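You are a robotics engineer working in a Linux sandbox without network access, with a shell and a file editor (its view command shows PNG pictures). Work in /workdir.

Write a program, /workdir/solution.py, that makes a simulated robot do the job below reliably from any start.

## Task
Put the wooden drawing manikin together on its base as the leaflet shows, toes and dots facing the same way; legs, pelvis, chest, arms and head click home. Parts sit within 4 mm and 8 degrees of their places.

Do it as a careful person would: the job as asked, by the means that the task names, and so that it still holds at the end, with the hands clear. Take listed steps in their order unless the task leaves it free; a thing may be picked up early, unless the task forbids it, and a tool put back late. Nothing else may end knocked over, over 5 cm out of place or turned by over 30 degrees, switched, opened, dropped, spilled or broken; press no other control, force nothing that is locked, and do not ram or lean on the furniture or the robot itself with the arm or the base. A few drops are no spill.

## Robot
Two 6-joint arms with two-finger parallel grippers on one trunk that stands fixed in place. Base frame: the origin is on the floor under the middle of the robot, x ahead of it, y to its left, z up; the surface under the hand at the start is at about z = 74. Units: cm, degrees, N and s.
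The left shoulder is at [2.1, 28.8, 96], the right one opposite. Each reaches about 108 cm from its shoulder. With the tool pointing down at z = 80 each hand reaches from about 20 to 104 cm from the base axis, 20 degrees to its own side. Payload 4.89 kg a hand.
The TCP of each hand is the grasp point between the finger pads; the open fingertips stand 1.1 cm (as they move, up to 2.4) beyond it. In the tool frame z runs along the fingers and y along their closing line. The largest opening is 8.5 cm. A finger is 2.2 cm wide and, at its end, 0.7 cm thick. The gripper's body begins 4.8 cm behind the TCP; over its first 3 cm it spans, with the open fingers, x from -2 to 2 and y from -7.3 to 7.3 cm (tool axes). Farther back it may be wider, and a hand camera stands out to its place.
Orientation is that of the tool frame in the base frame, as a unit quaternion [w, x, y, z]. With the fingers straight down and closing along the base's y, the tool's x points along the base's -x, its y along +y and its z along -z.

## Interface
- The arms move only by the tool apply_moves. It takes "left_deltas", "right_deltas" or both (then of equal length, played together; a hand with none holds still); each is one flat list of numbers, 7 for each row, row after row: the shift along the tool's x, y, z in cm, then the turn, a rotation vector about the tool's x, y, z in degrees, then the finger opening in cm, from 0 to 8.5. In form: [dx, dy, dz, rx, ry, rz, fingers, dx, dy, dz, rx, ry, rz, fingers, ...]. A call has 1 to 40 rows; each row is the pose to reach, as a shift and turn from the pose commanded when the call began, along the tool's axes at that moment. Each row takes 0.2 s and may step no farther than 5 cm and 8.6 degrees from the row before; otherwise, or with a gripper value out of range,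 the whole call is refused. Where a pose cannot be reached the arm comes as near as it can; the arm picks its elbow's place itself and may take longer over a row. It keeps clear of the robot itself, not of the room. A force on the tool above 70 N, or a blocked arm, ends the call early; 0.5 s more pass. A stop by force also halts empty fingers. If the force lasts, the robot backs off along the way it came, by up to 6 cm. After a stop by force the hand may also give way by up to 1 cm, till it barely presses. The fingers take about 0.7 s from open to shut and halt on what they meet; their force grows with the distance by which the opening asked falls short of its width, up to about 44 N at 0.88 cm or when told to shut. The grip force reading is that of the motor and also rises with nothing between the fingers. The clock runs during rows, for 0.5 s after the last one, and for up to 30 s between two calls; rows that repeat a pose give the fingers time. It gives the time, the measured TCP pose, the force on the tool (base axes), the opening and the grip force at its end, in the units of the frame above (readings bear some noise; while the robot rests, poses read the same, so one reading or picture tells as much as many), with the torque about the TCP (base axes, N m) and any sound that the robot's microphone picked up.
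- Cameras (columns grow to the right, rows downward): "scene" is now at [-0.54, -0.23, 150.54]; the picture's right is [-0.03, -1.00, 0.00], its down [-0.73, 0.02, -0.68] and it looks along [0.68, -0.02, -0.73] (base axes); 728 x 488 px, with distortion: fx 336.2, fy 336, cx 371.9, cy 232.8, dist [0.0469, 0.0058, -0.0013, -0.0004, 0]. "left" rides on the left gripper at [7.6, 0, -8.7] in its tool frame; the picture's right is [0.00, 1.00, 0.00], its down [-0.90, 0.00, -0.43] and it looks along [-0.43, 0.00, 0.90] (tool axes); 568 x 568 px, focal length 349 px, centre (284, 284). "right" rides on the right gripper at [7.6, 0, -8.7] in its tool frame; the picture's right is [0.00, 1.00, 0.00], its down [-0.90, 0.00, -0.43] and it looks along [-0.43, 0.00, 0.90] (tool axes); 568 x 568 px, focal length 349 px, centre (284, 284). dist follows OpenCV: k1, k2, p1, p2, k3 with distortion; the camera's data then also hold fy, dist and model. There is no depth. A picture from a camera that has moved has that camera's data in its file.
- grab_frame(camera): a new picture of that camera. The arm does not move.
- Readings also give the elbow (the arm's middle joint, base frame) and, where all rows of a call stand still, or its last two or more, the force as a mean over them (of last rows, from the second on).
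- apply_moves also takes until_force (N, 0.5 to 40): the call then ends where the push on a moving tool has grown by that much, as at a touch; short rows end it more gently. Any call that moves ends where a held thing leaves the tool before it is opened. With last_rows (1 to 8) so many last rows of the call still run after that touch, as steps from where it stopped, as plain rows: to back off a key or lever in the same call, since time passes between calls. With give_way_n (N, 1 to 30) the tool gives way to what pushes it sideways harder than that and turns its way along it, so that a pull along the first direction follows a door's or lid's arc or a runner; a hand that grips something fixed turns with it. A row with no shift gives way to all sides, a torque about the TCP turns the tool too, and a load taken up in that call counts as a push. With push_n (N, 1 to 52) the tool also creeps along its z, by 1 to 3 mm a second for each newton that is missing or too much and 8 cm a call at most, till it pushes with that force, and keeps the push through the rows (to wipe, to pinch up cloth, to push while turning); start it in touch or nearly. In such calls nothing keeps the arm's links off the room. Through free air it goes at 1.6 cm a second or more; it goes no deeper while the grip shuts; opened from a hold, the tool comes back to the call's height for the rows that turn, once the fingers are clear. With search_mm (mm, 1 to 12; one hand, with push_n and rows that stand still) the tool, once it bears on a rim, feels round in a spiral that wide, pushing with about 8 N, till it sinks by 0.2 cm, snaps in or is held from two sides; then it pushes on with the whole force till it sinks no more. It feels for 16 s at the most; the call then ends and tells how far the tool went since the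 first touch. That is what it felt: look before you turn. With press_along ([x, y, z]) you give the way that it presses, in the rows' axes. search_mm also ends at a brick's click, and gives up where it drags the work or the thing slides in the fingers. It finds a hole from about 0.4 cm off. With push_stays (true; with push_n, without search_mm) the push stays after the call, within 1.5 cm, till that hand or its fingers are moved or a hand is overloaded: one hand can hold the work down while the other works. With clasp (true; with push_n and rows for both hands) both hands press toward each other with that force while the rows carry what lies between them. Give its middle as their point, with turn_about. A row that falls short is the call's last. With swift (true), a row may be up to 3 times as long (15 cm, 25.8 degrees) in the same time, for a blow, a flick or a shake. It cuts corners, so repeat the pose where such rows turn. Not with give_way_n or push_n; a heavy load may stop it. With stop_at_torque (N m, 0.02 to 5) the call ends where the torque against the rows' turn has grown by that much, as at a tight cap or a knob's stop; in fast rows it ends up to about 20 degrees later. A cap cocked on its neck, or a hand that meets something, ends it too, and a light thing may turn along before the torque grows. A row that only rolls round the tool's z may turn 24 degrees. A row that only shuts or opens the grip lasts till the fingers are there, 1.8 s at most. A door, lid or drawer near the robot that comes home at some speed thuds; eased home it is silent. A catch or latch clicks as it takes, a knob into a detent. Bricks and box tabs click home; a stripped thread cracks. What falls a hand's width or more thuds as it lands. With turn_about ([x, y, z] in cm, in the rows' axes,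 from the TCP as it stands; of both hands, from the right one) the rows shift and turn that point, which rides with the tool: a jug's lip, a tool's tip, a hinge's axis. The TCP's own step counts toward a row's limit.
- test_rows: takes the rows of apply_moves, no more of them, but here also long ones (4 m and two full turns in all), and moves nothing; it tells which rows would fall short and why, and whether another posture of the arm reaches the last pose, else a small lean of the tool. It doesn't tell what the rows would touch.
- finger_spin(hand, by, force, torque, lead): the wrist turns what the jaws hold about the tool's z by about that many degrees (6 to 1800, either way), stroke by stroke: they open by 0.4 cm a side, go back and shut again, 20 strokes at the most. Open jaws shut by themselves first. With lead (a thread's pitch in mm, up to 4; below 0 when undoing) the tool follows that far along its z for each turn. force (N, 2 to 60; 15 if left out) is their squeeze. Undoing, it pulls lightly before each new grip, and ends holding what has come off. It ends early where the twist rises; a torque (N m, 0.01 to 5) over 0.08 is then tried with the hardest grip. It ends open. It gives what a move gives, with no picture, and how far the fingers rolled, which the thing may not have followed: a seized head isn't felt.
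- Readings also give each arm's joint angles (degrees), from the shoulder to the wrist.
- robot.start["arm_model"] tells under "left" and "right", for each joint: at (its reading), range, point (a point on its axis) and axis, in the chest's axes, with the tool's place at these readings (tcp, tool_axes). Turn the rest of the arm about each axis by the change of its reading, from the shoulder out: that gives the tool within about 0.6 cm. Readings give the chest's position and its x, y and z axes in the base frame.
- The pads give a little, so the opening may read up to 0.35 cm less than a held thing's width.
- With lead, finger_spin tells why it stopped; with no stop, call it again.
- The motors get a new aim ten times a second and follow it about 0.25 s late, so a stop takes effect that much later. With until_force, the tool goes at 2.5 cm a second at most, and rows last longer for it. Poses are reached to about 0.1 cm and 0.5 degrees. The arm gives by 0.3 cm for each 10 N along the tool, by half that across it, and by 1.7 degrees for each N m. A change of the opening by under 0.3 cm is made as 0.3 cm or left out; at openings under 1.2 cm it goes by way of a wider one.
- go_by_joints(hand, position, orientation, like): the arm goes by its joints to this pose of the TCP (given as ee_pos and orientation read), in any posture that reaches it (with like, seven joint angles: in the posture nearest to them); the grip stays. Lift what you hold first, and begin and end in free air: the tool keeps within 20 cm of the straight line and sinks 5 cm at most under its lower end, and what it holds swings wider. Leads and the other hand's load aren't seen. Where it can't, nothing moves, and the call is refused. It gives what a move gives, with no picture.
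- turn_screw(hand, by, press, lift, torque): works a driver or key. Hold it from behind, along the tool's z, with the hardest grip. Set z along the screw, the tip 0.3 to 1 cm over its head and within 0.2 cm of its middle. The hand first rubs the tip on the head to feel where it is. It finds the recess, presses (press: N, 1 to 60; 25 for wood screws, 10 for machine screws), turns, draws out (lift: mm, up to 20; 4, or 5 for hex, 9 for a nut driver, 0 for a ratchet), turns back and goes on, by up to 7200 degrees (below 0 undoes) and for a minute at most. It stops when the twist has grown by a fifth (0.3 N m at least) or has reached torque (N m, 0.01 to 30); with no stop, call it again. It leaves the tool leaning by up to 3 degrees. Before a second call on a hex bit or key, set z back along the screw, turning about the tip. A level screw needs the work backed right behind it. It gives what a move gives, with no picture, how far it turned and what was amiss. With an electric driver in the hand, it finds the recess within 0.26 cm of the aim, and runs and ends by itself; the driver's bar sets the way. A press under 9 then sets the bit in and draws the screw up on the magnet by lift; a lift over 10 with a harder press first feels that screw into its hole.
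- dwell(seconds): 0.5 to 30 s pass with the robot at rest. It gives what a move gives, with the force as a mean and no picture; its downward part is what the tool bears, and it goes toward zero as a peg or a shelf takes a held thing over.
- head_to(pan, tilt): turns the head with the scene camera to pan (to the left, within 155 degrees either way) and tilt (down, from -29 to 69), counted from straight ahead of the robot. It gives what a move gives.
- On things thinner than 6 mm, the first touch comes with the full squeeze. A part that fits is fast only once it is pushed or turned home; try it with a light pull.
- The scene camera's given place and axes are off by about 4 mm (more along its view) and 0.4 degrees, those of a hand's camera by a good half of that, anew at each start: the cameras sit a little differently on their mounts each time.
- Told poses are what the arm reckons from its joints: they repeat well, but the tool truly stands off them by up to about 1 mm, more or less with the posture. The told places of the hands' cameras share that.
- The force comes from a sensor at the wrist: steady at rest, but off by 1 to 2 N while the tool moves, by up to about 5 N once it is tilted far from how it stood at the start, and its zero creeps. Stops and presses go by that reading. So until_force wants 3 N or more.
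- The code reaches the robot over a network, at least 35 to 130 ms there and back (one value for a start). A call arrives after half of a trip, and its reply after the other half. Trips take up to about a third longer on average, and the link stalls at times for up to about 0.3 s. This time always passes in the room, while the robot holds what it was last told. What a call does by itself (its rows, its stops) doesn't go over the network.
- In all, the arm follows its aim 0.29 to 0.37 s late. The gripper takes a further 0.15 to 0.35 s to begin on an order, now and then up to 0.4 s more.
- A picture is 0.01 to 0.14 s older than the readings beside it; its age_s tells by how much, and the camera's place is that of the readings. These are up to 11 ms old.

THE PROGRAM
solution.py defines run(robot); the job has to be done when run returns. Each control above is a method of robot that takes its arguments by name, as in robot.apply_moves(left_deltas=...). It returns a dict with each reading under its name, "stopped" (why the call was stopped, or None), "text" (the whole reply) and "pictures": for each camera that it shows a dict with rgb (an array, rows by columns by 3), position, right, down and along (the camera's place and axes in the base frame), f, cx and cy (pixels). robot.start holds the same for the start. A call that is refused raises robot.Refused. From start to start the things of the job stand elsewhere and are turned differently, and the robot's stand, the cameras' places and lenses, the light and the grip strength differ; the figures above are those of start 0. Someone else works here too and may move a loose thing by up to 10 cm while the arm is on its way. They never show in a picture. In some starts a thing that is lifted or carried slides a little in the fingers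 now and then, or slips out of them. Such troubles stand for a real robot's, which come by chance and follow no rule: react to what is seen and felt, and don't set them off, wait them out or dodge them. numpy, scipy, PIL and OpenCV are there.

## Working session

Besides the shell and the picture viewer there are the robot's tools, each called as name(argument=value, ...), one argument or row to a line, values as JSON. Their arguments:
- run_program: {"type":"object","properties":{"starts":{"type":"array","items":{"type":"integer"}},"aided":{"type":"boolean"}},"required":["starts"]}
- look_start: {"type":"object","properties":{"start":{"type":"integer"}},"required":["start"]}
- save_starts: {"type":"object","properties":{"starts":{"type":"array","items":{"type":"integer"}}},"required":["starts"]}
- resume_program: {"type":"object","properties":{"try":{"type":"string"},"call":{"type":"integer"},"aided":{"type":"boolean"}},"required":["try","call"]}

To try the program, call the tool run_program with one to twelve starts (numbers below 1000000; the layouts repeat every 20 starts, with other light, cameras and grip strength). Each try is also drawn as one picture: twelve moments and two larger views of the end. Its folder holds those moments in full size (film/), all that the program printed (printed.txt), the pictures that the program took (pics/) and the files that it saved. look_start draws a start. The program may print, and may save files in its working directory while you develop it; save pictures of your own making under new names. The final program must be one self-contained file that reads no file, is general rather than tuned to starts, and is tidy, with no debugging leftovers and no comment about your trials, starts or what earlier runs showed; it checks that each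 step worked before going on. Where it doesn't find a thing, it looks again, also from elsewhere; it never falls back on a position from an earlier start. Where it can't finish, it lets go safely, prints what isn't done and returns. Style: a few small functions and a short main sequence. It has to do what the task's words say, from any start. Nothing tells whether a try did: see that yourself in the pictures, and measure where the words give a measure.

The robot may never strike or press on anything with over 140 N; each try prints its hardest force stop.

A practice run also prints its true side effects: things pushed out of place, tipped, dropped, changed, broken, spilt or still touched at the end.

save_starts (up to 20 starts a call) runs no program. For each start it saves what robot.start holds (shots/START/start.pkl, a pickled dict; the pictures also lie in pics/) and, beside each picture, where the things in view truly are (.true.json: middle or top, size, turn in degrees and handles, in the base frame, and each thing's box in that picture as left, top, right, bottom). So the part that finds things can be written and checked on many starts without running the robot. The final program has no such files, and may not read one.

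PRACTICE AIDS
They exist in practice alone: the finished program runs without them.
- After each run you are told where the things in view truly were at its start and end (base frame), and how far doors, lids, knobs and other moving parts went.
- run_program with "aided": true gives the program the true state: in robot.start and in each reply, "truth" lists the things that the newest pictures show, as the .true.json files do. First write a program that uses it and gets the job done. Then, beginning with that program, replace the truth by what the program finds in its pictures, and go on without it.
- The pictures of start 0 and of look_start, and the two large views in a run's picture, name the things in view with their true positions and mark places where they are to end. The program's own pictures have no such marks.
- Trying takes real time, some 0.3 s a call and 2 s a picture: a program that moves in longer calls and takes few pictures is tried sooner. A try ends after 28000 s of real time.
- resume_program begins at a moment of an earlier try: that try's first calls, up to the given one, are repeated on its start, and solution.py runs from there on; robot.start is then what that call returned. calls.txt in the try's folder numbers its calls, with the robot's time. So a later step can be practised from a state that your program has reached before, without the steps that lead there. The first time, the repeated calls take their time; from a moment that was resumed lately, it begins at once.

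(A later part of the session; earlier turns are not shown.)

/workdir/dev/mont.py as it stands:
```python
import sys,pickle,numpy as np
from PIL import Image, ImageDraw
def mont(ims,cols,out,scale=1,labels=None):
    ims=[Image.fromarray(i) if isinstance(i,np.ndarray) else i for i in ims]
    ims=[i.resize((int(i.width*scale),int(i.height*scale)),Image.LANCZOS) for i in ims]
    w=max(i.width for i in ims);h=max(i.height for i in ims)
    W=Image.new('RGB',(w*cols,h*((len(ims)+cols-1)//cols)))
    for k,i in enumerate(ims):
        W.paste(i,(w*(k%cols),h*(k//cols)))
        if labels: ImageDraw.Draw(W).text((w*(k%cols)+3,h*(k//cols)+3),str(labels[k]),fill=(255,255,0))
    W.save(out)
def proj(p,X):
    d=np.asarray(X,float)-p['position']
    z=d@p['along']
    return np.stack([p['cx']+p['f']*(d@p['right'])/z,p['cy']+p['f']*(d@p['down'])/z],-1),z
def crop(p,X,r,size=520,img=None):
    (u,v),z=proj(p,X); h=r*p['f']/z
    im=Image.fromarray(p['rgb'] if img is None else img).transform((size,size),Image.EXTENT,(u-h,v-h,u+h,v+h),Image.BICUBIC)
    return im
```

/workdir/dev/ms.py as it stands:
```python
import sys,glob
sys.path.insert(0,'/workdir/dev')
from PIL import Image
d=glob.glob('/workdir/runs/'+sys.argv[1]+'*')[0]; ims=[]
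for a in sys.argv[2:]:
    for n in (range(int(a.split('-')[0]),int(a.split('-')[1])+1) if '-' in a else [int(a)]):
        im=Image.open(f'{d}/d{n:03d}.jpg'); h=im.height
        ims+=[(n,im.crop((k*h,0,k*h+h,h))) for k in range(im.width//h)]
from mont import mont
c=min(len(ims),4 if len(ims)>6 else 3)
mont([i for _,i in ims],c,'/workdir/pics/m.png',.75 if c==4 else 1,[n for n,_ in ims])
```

```bash
cd /workdir && python3 dev/ms.py 049_start145 45-48; cat src/70_steps.py
```

```text
# ---------------------------------------------------------------- looking over the table

SWEEPS = [[(68, 33, 0, 88), (68, 8, 0, 88), (86, 10, 0, 72), (82, 36, 0, 72)],  # x, y, bearing and dip, for the left hand
          [(68, 54, 30, 80), (66, 16, -70, 70), (80, 0, -70, 65), (90, 24, -30, 72)],
          [(85, 55, 20, 65), (74, 25, 60, 80), (66, 0, 0, 60), (95, 5, 0, 60)]]


def most_certain(sightings, least):
    """The poses of the parts, from the best of the sightings that don't contradict each other."""
    found = {}
    for certainty, body in sorted(sightings, key=lambda sighting: -sighting[0]):
        middle = apply(body.at, body.part.middle)
        if certainty > least and all(norm(middle - apply(at, p.middle)) > 2.5 for p, at in found.items()):
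            found.setdefault(body.part, body.at)
    return found


def sweep(rig, stops):
    views = []
    for hand, (x, y, bearing, dip) in product(SIDE, stops):
        rig.park(OTHER[hand])
        with suppress(Trouble):
            bearings = ALL_ROUND + bearing * SIDE[hand]
            views.append(rig.view_of(hand, [x, y * SIDE[hand], TABLE], (42, 50), bearings, (dip, dip - 15)))
    return views


def survey(rig):
    """Looks over the table, from more and more places, till it has seen the base and all loose parts."""
    views, bases, parts = [], [], []
    for stops in SWEEPS:
        new = sweep(rig, stops)
        views += new
        rig.leaflet = apply(find_leaflet(views), LEAFLET)
        bases += [sighting for view in new for sighting in sight_base(view, rig.done)]
        rig.base = most_certain(bases, .5).get(figure_of(rig.done), rig.base)
        parts += [sighting for view in new for sighting in sight_parts(rig, view)]
        rig.loose = most_certain(parts, .45)
        debug("survey", new, [Body(p, at, FIXED) for p, at in rig.things().items()])
        if most_certain(bases, .5) and len(most_certain(parts, .6)) + rig.done == len(ORDER):
            break
    if not most_certain(bases, .5):
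        raise Trouble("the base was not seen")
    if rig.work_area is None:
        rig.work_area = Delaunay(np.vstack([apply(at, part.skin[::9])[:, :2] for part, at in rig.things().items()]))


def close_views(rig, part):
    """Two views of a loose part from close by: from above, and aslant."""
    at = rig.loose[part]
    target = apply(at, part.middle)
    faces = [heading(side * at[:3, 1]) for side in (1, -1) if part in DOTS and abs(at[2, 1]) < .5]
    for hand in sorted(SIDE, key=lambda h: -SIDE[h] * target[1]):
        rig.park(OTHER[hand])
        with suppress(Trouble):
            first = rig.view_of(hand, target, (25, 32, 42), ALL_ROUND, (82, 70, 58))
            aside = heading(first.camera[:3, 2]) - SIDE[hand] * np.array([60, -60, 90, -90, 120, -120, 30, -30])
            return [first, rig.view_of(hand, target, (25, 32, 42), [*faces, *aside], (62, 50))]
    raise Trouble("no camera can get close")


def examine(rig, part):
    """Makes sure from close by which way a loose part lies, and where: on the table, or higher up on something."""
    if part not in rig.loose:
        raise Trouble(f"the {part.name} has not been seen")
    views = close_views(rig, part)
    sightings = [sighting for view in views for sighting in sight_parts(rig, view)]
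    poses, pivot = [body.at for _, body in sightings if body.part is part], shift(part.grip.point)
    poses += [rig.loose[part] @ pivot @ turn(part.grip.grain, roll) @ inv(pivot) for roll in (0, 90, 180, 270)]
    poses += [shift(2 * unit((view.camera - at)[:3, 3])) @ at for view, at in product(views, poses)]
    bodies = [Body(part, at, (1, 1, .5, 5, 5, 15)) for at in poses]
    for body in bodies:
        fit([body, rig.figure()], views)
    debug("examine", views, bodies)
    best = max(bodies, key=lambda body: round(body.match, 1))
    if best.match < .6:
        raise Trouble(f"the {part.name} is not where it was")
    sunk = max(0, TABLE - apply(best.at, part.skin)[:, 2].min())
    rig.loose.update({**most_certain(sightings, .8), part: shift(sunk * UP) @ right_way_round(part, best.at, views)})


# ---------------------------------------------------------------- handling loose parts

SLIDES = np.array([shift([x, 0, z]) for x, z in product(np.arange(-1.8, 1.9, .15), repeat=2)])
SLIPS = np.vstack([SLIDES @ turn(Y, angle) for angle in np.arange(-24, 25, 1.2)])


def track_held(rig, hand, views, figure_spread=FIXED):
    """Finds how the held part sits in the fingers, and returns its pose and the figure as they are seen."""
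    (part, in_hand), tool = rig.held[hand], rig.tool(hand)
    held, figure = locate(part, tool @ in_hand, rig.figure(figure_spread), views, tool @ SLIPS @ inv(tool))
    debug("held", views, [held, figure], inv(tool) @ held.at @ inv(in_hand))
    if held.match < .4:
        raise Trouble(f"the {part.name} has shifted in the fingers")
    rig.held[hand] = part, inv(tool) @ held.at
    return held.at, figure


def take(rig, hand, part, at):
    rig.set_fingers(hand, 0)
    if rig.opening(hand) < EMPTY:
        raise Trouble(f"the fingers missed the {part.name}")
    rig.held[hand] = part, inv(rig.tool(hand)) @ at


def pick_up(rig, part, way):
    """Takes a loose part by the planned grip, after a last look from just above it."""
    hand = way.hand
    rig.park(OTHER[hand])
    rig.set_fingers(hand, way.width + 2)
    rig.travel(hand, shift(4 * UP) @ rig.loose[part] @ way.hold)
    body, view = Body(part, rig.loose[part], (1, 1, .05, 1, 1, 10)), rig.look(hand)
    fit([body, rig.figure()], [view])
    debug("before grip", [view], [body])
    if body.match < .55:
        raise Trouble(f"the {part.name} is not where it was")
    rig.loose[part] = body.at
    tool = body.at @ way.hold
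    rig.glide(hand, shift(3.5 * UP) @ tool)
    if not rig.glide(hand, tool, step=.5, until_force=5):
        if rig.tool(hand)[2, 3] > tool[2, 3] + .4:
            raise Trouble(f"the fingers met something beside the {part.name}")
        rig.nudge(hand, .3 * UP)
    take(rig, hand, part, body.at)
    say(rig, hand, "gripped")
    rig.lay[part] = rig.loose.pop(part)
    rig.nudge(hand, 5 * UP, step=.7)
    track_held(rig, hand, [rig.look(hand)])


def put_down(rig, hand, spots):
    """Lays the held part down in one of these poses to which there is a clear way, else where it lay before."""
    part, in_hand = rig.held[hand]
    reachable, ways = reach_test(rig, part), [Way(hand, inv(in_hand), rig.opening(hand))]
    spots = (at for at in spots if any(reachable(ways, shift(1.5 * UP) @ at)))
    for at in chain(islice(spots, 0, 150, 15), [rig.lay[part]]):
        if poses := rig.route(hand, shift(3 * UP) @ at @ inv(in_hand)):
            rig.travel(hand, poses[-1], poses)
            break
    let_down(rig, hand)


def let_down(rig, hand):
    """Lowers the held part till it touches, and lets go of it."""
    part, in_hand = rig.held[hand]
    height = apply(rig.tool(hand) @ in_hand, part.skin)[:, 2].min() - TABLE
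    rig.nudge(hand, -(height + .1) * UP, step=.3, until_force=3)
    rig.loose[rig.held.pop(hand)[0]] = rig.tool(hand) @ in_hand
    rig.set_fingers(hand, rig.opening(hand) + 2)
    rig.nudge(hand, 5 * UP)


def move_aside(rig, part, spots):
    """Moves a loose part to the first of these poses in which a hand can lay it down, if there is any."""
    ways, reachable = ways_to_lift(rig, part), reach_test(rig, part)
    for new in spots if ways else []:
        for way in reachable(ways, shift(.8 * UP) @ new):
            pick_up(rig, part, way)
            put_down(rig, way.hand, chain([new], spots))
            return


def lay_ready(rig, part):
    """Moves a loose part if, when its turn comes, it can't be gripped as it must be to go on."""
    later, at = foresee(rig, part), rig.loose[part]
    if not any(reach_test(later, part)(ways_home(later, part, at), at)):
        examine(rig, part)
        move_aside(rig, part, ready_spots(rig, part))


def hand_over(rig, part, giver, taker):
    """Takes a limb that lay on the wrong side out of one hand, from its far side, with the other."""
    rig.travel(giver.hand, giver.meeting @ inv(rig.held[giver.hand][1]))
    at, _ = track_held(rig, giver.hand, [rig.look(giver.hand)])
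    rig.set_fingers(taker.hand, taker.width + 2.5)
    rig.travel(taker.hand, at @ shift(-9 * part.underside) @ taker.hold)
    at, _ = track_held(rig, giver.hand, [rig.look(taker.hand)])
    if not rig.glide(taker.hand, at @ taker.hold, step=.5, until_force=5):
        rig.nudge(taker.hand, -8 * at[:3, :3] @ part.underside)
        raise Trouble("the hands touched")
    take(rig, taker.hand, part, at)
    say(rig, taker.hand, "took")
    del rig.held[giver.hand]
    rig.lay[part] = shift([*at[:2, 3], TABLE]) @ part.rests[0]
    rig.set_fingers(giver.hand, giver.width + 2.5)
    rig.nudge(giver.hand, 8 * at[:3, :3] @ part.underside)
    rig.park(giver.hand)
    track_held(rig, taker.hand, [rig.look(taker.hand)])


def fetch(rig, part):
    """Gets a part into a hand by a grip with which it can be put on, and returns that way."""
    for _ in range(4):
        examine(rig, part)
        at = rig.loose[part]
        for way in reach_test(rig, part)(ways_on(rig, part, at), at):
            pick_up(rig, part, way)
            if way.taker:
                hand_over(rig, part, way, way.taker)
            return way.taker or way
        crosswise = pose((turn(UP, 90) @ at)[:3, :3], at[:3, 3])
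        move_aside(rig, part, chain(ready_spots(rig, part), free_spots(rig, part, crosswise)))
    raise Trouble(f"no grip was found for the {part.name}")


# ---------------------------------------------------------------- the base

def slide_base(rig, goal):
    """Slides and turns the base toward the goal, as far as one grip allows."""
    track, rooms = base_track(rig.base, goal), {hand: rig.room(hand, BASE) for hand in SIDE}

    def stroke(way):
        return len(list(takewhile(lambda T: can_work(way.hand, rooms[way.hand], T @ way.hold, 5, 4 * UP), track)))

    way = max((Way(hand, hold, 4) for hold in base_holds() for hand in SIDE), key=lambda w: stroke(w) * -w.hold[2, 2])
    hand, count = way.hand, stroke(way)
    if count < 2:
        raise Trouble("the base is out of reach")
    rig.park(OTHER[hand])
    rig.set_fingers(hand, 5)
    rig.travel(hand, shift(4 * UP) @ track[0] @ way.hold)
    at = check_base(rig, hand)
    rig.glide(hand, shift(2 * UP) @ at @ way.hold)
    if not rig.nudge(hand, -2 * UP, step=.3, until_force=4):
        rig.nudge(hand, .2 * UP)
    rig.set_fingers(hand, 3.5)
    say(rig, hand, "base gripped")
    if rig.opening(hand) > 3.7:
        rig.play(hand, [T @ way.hold for T in base_track(at, goal)[:count]], until_force=15)
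    rig.base = rig.tool(hand) @ inv(way.hold)
    rig.set_fingers(hand, 5)
    rig.nudge(hand, 4 * UP, step=.7)
    check_base(rig, hand)


def check_base(rig, hand):
    x, y = rig.base[:2, 3]
    base = Body(BASE, shift([x, y, TABLE]) @ turn(UP, heading(rig.base[:3, 0])), (1, 1, .02, .01, .01, 10))
    view = rig.look(hand)
    fit([base], [view], mount_spread=.15)
    debug("base", [view], [base])
    if base.match < .5:
        raise Trouble("the base is not where it was")
    rig.base = base.at
    return base.at


def place_base(rig):
    """Brings the base to where both hands can work on the figure, after clearing its way."""
    goal = base_goal(rig)
    for part in in_the_way(rig, goal):
        examine(rig, part)
        move_aside(rig, part, free_spots(rig, part, rig.loose[part], [(BASE, T) for T in base_track(rig.base, goal)]))
    for _ in range(5):
        if np.all(apart(rig.base, goal) < [1.5, 3]):
            return
        slide_base(rig, goal)
    raise Trouble("the base did not follow the hand")


def calibrate(rig):
    """Measures how the hands' cameras sit on their mounts, from views round the base."""
    for hand in SIDE:
        rig.park(OTHER[hand])
        views = [rig.view_of(hand, rig.base[:3, 3] + UP, (17, 21, 26), ALL_ROUND + bearing * SIDE[hand], (dip, dip + 12))
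                 for bearing, dip in ((70, 70), (0, 85), (-55, 32), (-150, 45))]
        base = Body(BASE, rig.base, (.5, .5, .3, .01, .01, 5))
        error = fit([base], views, mount_spread=.25)
        debug("calibrate", views, [base], error)
        if base.match < .7:
            raise Trouble("the base is not where it was")
        rig.mount_error[hand], rig.base = rig.mount_error[hand] @ error, base.at


# ---------------------------------------------------------------- putting a part on

LEANS = np.array([shift(z * UP) @ turn(X, a) @ turn(Y, b) for z, a, b in product((.15, .5, .9), *[range(-15, 16)] * 2)])


def watch(rig, hand, angle, dip):
    """Turns the other hand's camera on the held part's joint, at about this angle to the hand that holds it."""
    part = rig.held[hand][0]
    joint = (rig.base @ part.place @ part.joint)[:3, 3] + part.entry * UP
    across = np.outer(sorted(range(150, 49, -20), key=lambda a: abs(a - angle)), [SIDE[hand], -SIDE[hand]]).ravel()
    dips = sorted(range(48, 17, -10), key=lambda d: abs(d - dip))
    rig.view_of(OTHER[hand], joint, (22, 26, 32), heading(rig.tool(hand)[:3, 2]) + across, dips)


def line_up(rig, way, aside):
    """Brings the held part just over its joint, by what both cameras show."""
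    part = rig.held[way.hand][0]
    for spread, slack in zip([SETTLED] + [FIXED] * 5, (1, 1, 1, 1.5, 2, 3)):
        at, figure = track_held(rig, way.hand, [rig.look(hand) for hand in SIDE], spread)
        if figure.match < .35:
            raise Trouble("the figure is not where it was")
        if spread is SETTLED:
            rig.base = figure.at
        goal = shift((part.entry + .3) * UP) @ rig.base @ part.place @ shift(aside) @ way.spin
        miss = apart(goal @ part.joint, at @ part.joint)
        print("   off", tw(inv(goal @ part.joint) @ at @ part.joint))
        tool = goal @ inv(rig.held[way.hand][1])
        if rig.room(way.hand)(joints_for(way.hand, shift(-part.entry * UP) @ tool), hand_balls(part.grip.width)) < 0:
            raise Trouble(f"the {part.name} sits badly in the fingers")
        if miss[0] > .3:
            rig.glide(way.hand, shift(.5 * UP) @ tool, step=.3)
        if np.any(miss > [.05, .7]):
            rig.glide(way.hand, tool, step=.3)
        if np.all(miss / slack < [.15, 1.5]):
            return
    raise Trouble(f"the {part.name} could not be lined up")


def lower(rig, hand):
    """Lowers the held part till it touches, and returns how far above its place it then is."""
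    part, in_hand = rig.held[hand]

    def height():
        return ((rig.tool(hand) @ in_hand - rig.base @ part.place) @ part.joint)[2, 3]

    rig.nudge(hand, -(height() + .3) * UP, step=.1, until_force=4.5)
    say(rig, hand, f"touch h={height():.2f}")
    return height()


def wiggle(rig, hand):
    """Turns and shifts the held part a little to and fro, under a light push."""
    part, in_hand = rig.held[hand]
    joint = shift((rig.tool(hand) @ in_hand @ part.joint)[:3, 3])
    sways = [shift([.1 * np.sin(2 * a), .1 * np.sin(3 * a), -.1]) @ turn(UP, 3.5 * np.sin(a))
             for a in np.linspace(0, 2 * np.pi, 21)]
    rig.play(hand, [joint @ sway @ inv(joint) @ rig.tool(hand) for sway in sways], until_force=9)


def lower_in(rig, way):
    """Gets the held part into its joint; if it stays on the rim, it is lifted, seen from elsewhere and tried anew."""
    hand, part, hover = way.hand, rig.held[way.hand][0], rig.tool(way.hand)
    for aside, viewpoint in zip((0 * X, 0 * X, -Y, Y, X, -X), [(90, 28), (130, 48), (50, 38)] * 2):
        watch(rig, hand, *viewpoint)
        line_up(rig, way, .12 * aside)
        unladen = rig.force(hand)
        if lower(rig, hand) < part.snug:
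            return
        wiggle(rig, hand)
        if (height := lower(rig, hand)) < part.snug:
            return
        rig.nudge(hand, (part.entry + .5 - height) * UP, step=.2)
        print("   lifted", rig.force(hand) - unladen)
        if (unladen - rig.force(hand))[2] > 2.5:  # the figure hangs on it, so it is in after all
            lower(rig, hand)
            return
        rig.nudge(hand, (HOVER - .5) * UP, step=.3)
        rig.glide(hand, hover, step=.5)
    raise Trouble(f"the {part.name} does not go in")


def grip_deeper(rig, hand):
    """Slides the fingers farther over a thin part that now hangs in its joint: off the table, only their tips could take it."""
    (part, in_hand), tool = rig.held[hand], rig.tool(hand)
    bite = fingertip(part.grip.width) - apply(in_hand, part.grip.point)[2]
    rig.set_fingers(hand, rig.opening(hand) + .5)
    rig.nudge(hand, (1.3 - bite) * tool[:3, 2], step=.3, until_force=4)
    take(rig, hand, part, tool @ in_hand)
    say(rig, hand, f"deeper {bite:.2f}")


def press(rig, hand, depth):
    """Presses down step by step and gives way sideways, till it clicks, the push is firm or the hand is so much lower."""
    unladen, floor = rig.force(hand), rig.tool(hand)[2, 3] - depth
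    for _ in range(40):
        push = rig.force(hand) - unladen
        if rig.clicked() or push[2] > 30 or rig.tool(hand)[2, 3] < floor:
            break
        rig.nudge(hand, push * [.015, .015, 0] - .17 * UP)
    say(rig, hand, f"press {push[2]:.0f} dz={rig.tool(hand)[2, 3] - floor - depth:.2f}")
    rig.nudge(hand, push * [.015, .015, .042], step=.3)


def press_on_top(rig, hand, part):
    """Presses a part that sits loosely in its joint with the tips of the shut fingers."""
    top = apply(rig.base @ part.place, part.top)
    rig.set_fingers(hand, 0)
    rig.park(OTHER[hand])
    rig.travel(hand, frame(Y, -UP, top + (fingertip(0) + 1.8) * UP))
    if not rig.nudge(hand, -2.3 * UP, step=.15, until_force=4):
        press(rig, hand, 1)
    rig.nudge(hand, 3 * UP, step=.5)


def find_at_joint(rig, part):
    """The pose in which the hands' cameras show a part that was let go at its joint."""
    home, views = rig.base @ part.place, [rig.look(hand) for hand in SIDE]
    body, figure = locate(part, home, rig.figure(), views, home @ part.joint @ LEANS @ inv(home @ part.joint))
    debug("left", views, [body, figure])
    print("   sits", tw(inv(figure.at @ part.place) @ body.at), tw(figure.at))
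    if figure.match > .5:
        rig.base = figure.at
    if body.match < .45 and not rig.clicked():
        raise Trouble(f"the {part.name} is not in its place")
    return body.at


def set_in(rig, way, part):
    """Gets the held part into its joint, presses it and lets go; returns the pose in which it is left."""
    hand = way.hand
    with suppress(Dropped):  # from here it may well fall into its joint
        lower_in(rig, way)
        if part is STRAIGHT_ARM:
            grip_deeper(rig, hand)
        if part is not WAIST and part.name not in SKIP_PRESS:
            press(rig, hand, 3.8 if part in LIMBS else .6)  # sliding down a limb, the fingers come to a thicker piece
        del rig.held[hand]
    rig.set_fingers(hand, max(rig.opening(hand), way.width) + .7)
    rig.nudge(hand, -4 * rig.tool(hand)[:3, 2], step=.6)
    return find_at_joint(rig, part)


def take_out(rig, way, part, at):
    """Grips a part that sits badly in its joint, and lifts it out."""
    hand, tool = way.hand, at @ way.spin @ way.hold @ shift([0, 0, .6])
    if part is STRAIGHT_ARM:  # it swings in, and leaves room for a finger only beside the waist
        tool = shift(-1.2 * UP) @ tool
    rig.glide(hand, shift(-4 * tool[:3, 2]) @ tool, step=.5)
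    if not rig.glide(hand, tool, step=.4, until_force=5):
        rig.nudge(hand, -4 * tool[:3, 2])
        raise Trouble(f"the fingers met something beside the {part.name}")
    take(rig, hand, part, at @ way.spin)
    say(rig, hand, "AGAIN")
    rig.nudge(hand, (part.entry + HOVER) * UP, step=.3)


def put_on(rig, part):
    """Fetches a part, stands it over its place and gets it home."""
    way = fetch(rig, part)
    hover = rig.base @ part.place @ shift([1.5 * np.sign(part.place[0, 3]), 0, part.entry + HOVER])
    rig.travel(way.hand, hover @ way.spin @ inv(rig.held[way.hand][1]))
    rig.heard = ""
    at = set_in(rig, way, part)
    if not rig.clicked() and (part in LIMBS or np.any(apart(rig.base @ part.place, at) > [part.snug + .1, 10])):
        take_out(rig, way, part, at)
        raise Trouble(f"the {part.name} did not go home")
    rig.done += 1
    if part is not WAIST and not rig.clicked():
        rig.faults.append(f"the {part.name} did not click home")
        press_on_top(rig, way.hand, part)
        if rig.clicked():
            rig.faults.pop()
    rig.park(OTHER[way.hand])


# ---------------------------------------------------------------- the job

def free_hands(rig):
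    """Lays down what the hands hold, and takes them out of the way, as far as they can move."""
    for hand, (part, _) in list(rig.held.items()):
        with suppress(Trouble):
            rig.park(OTHER[hand])
            put_down(rig, hand, free_spots(rig, part, rig.lay[part]))
    for hand in SIDE:
        with suppress(Trouble):
            if hand in rig.held:
                let_down(rig, hand)
            rig.park(hand)


def build(rig):
    """Puts on the parts that are still loose, in the leaflet's order."""
    if not rig.done:
        place_base(rig)
        calibrate(rig)
    for part in ORDER[rig.done:]:
        checkpoint(rig, part.name)
        if part is PELVIS:  # the hands can still reach across the figure
            for later in list(rig.loose):
                lay_ready(rig, later)
        put_on(rig, part)


def run(robot):
    rig, setbacks = Rig(robot), Counter()
    while rig.done < len(ORDER) and setbacks[rig.done] < 5 and not rig.held:
        try:
            if setbacks or not restore(rig):
                survey(rig)
            build(rig)
        except Trouble as trouble:
            print("Trouble:", trouble)
            setbacks[rig.done] += 1
        free_hands(rig)
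    faults = rig.faults + [f"the {part.name} is not on" for part in ORDER[rig.done:]]
    print("Not done: " + "; ".join(faults) if faults else "The manikin is together.")
```

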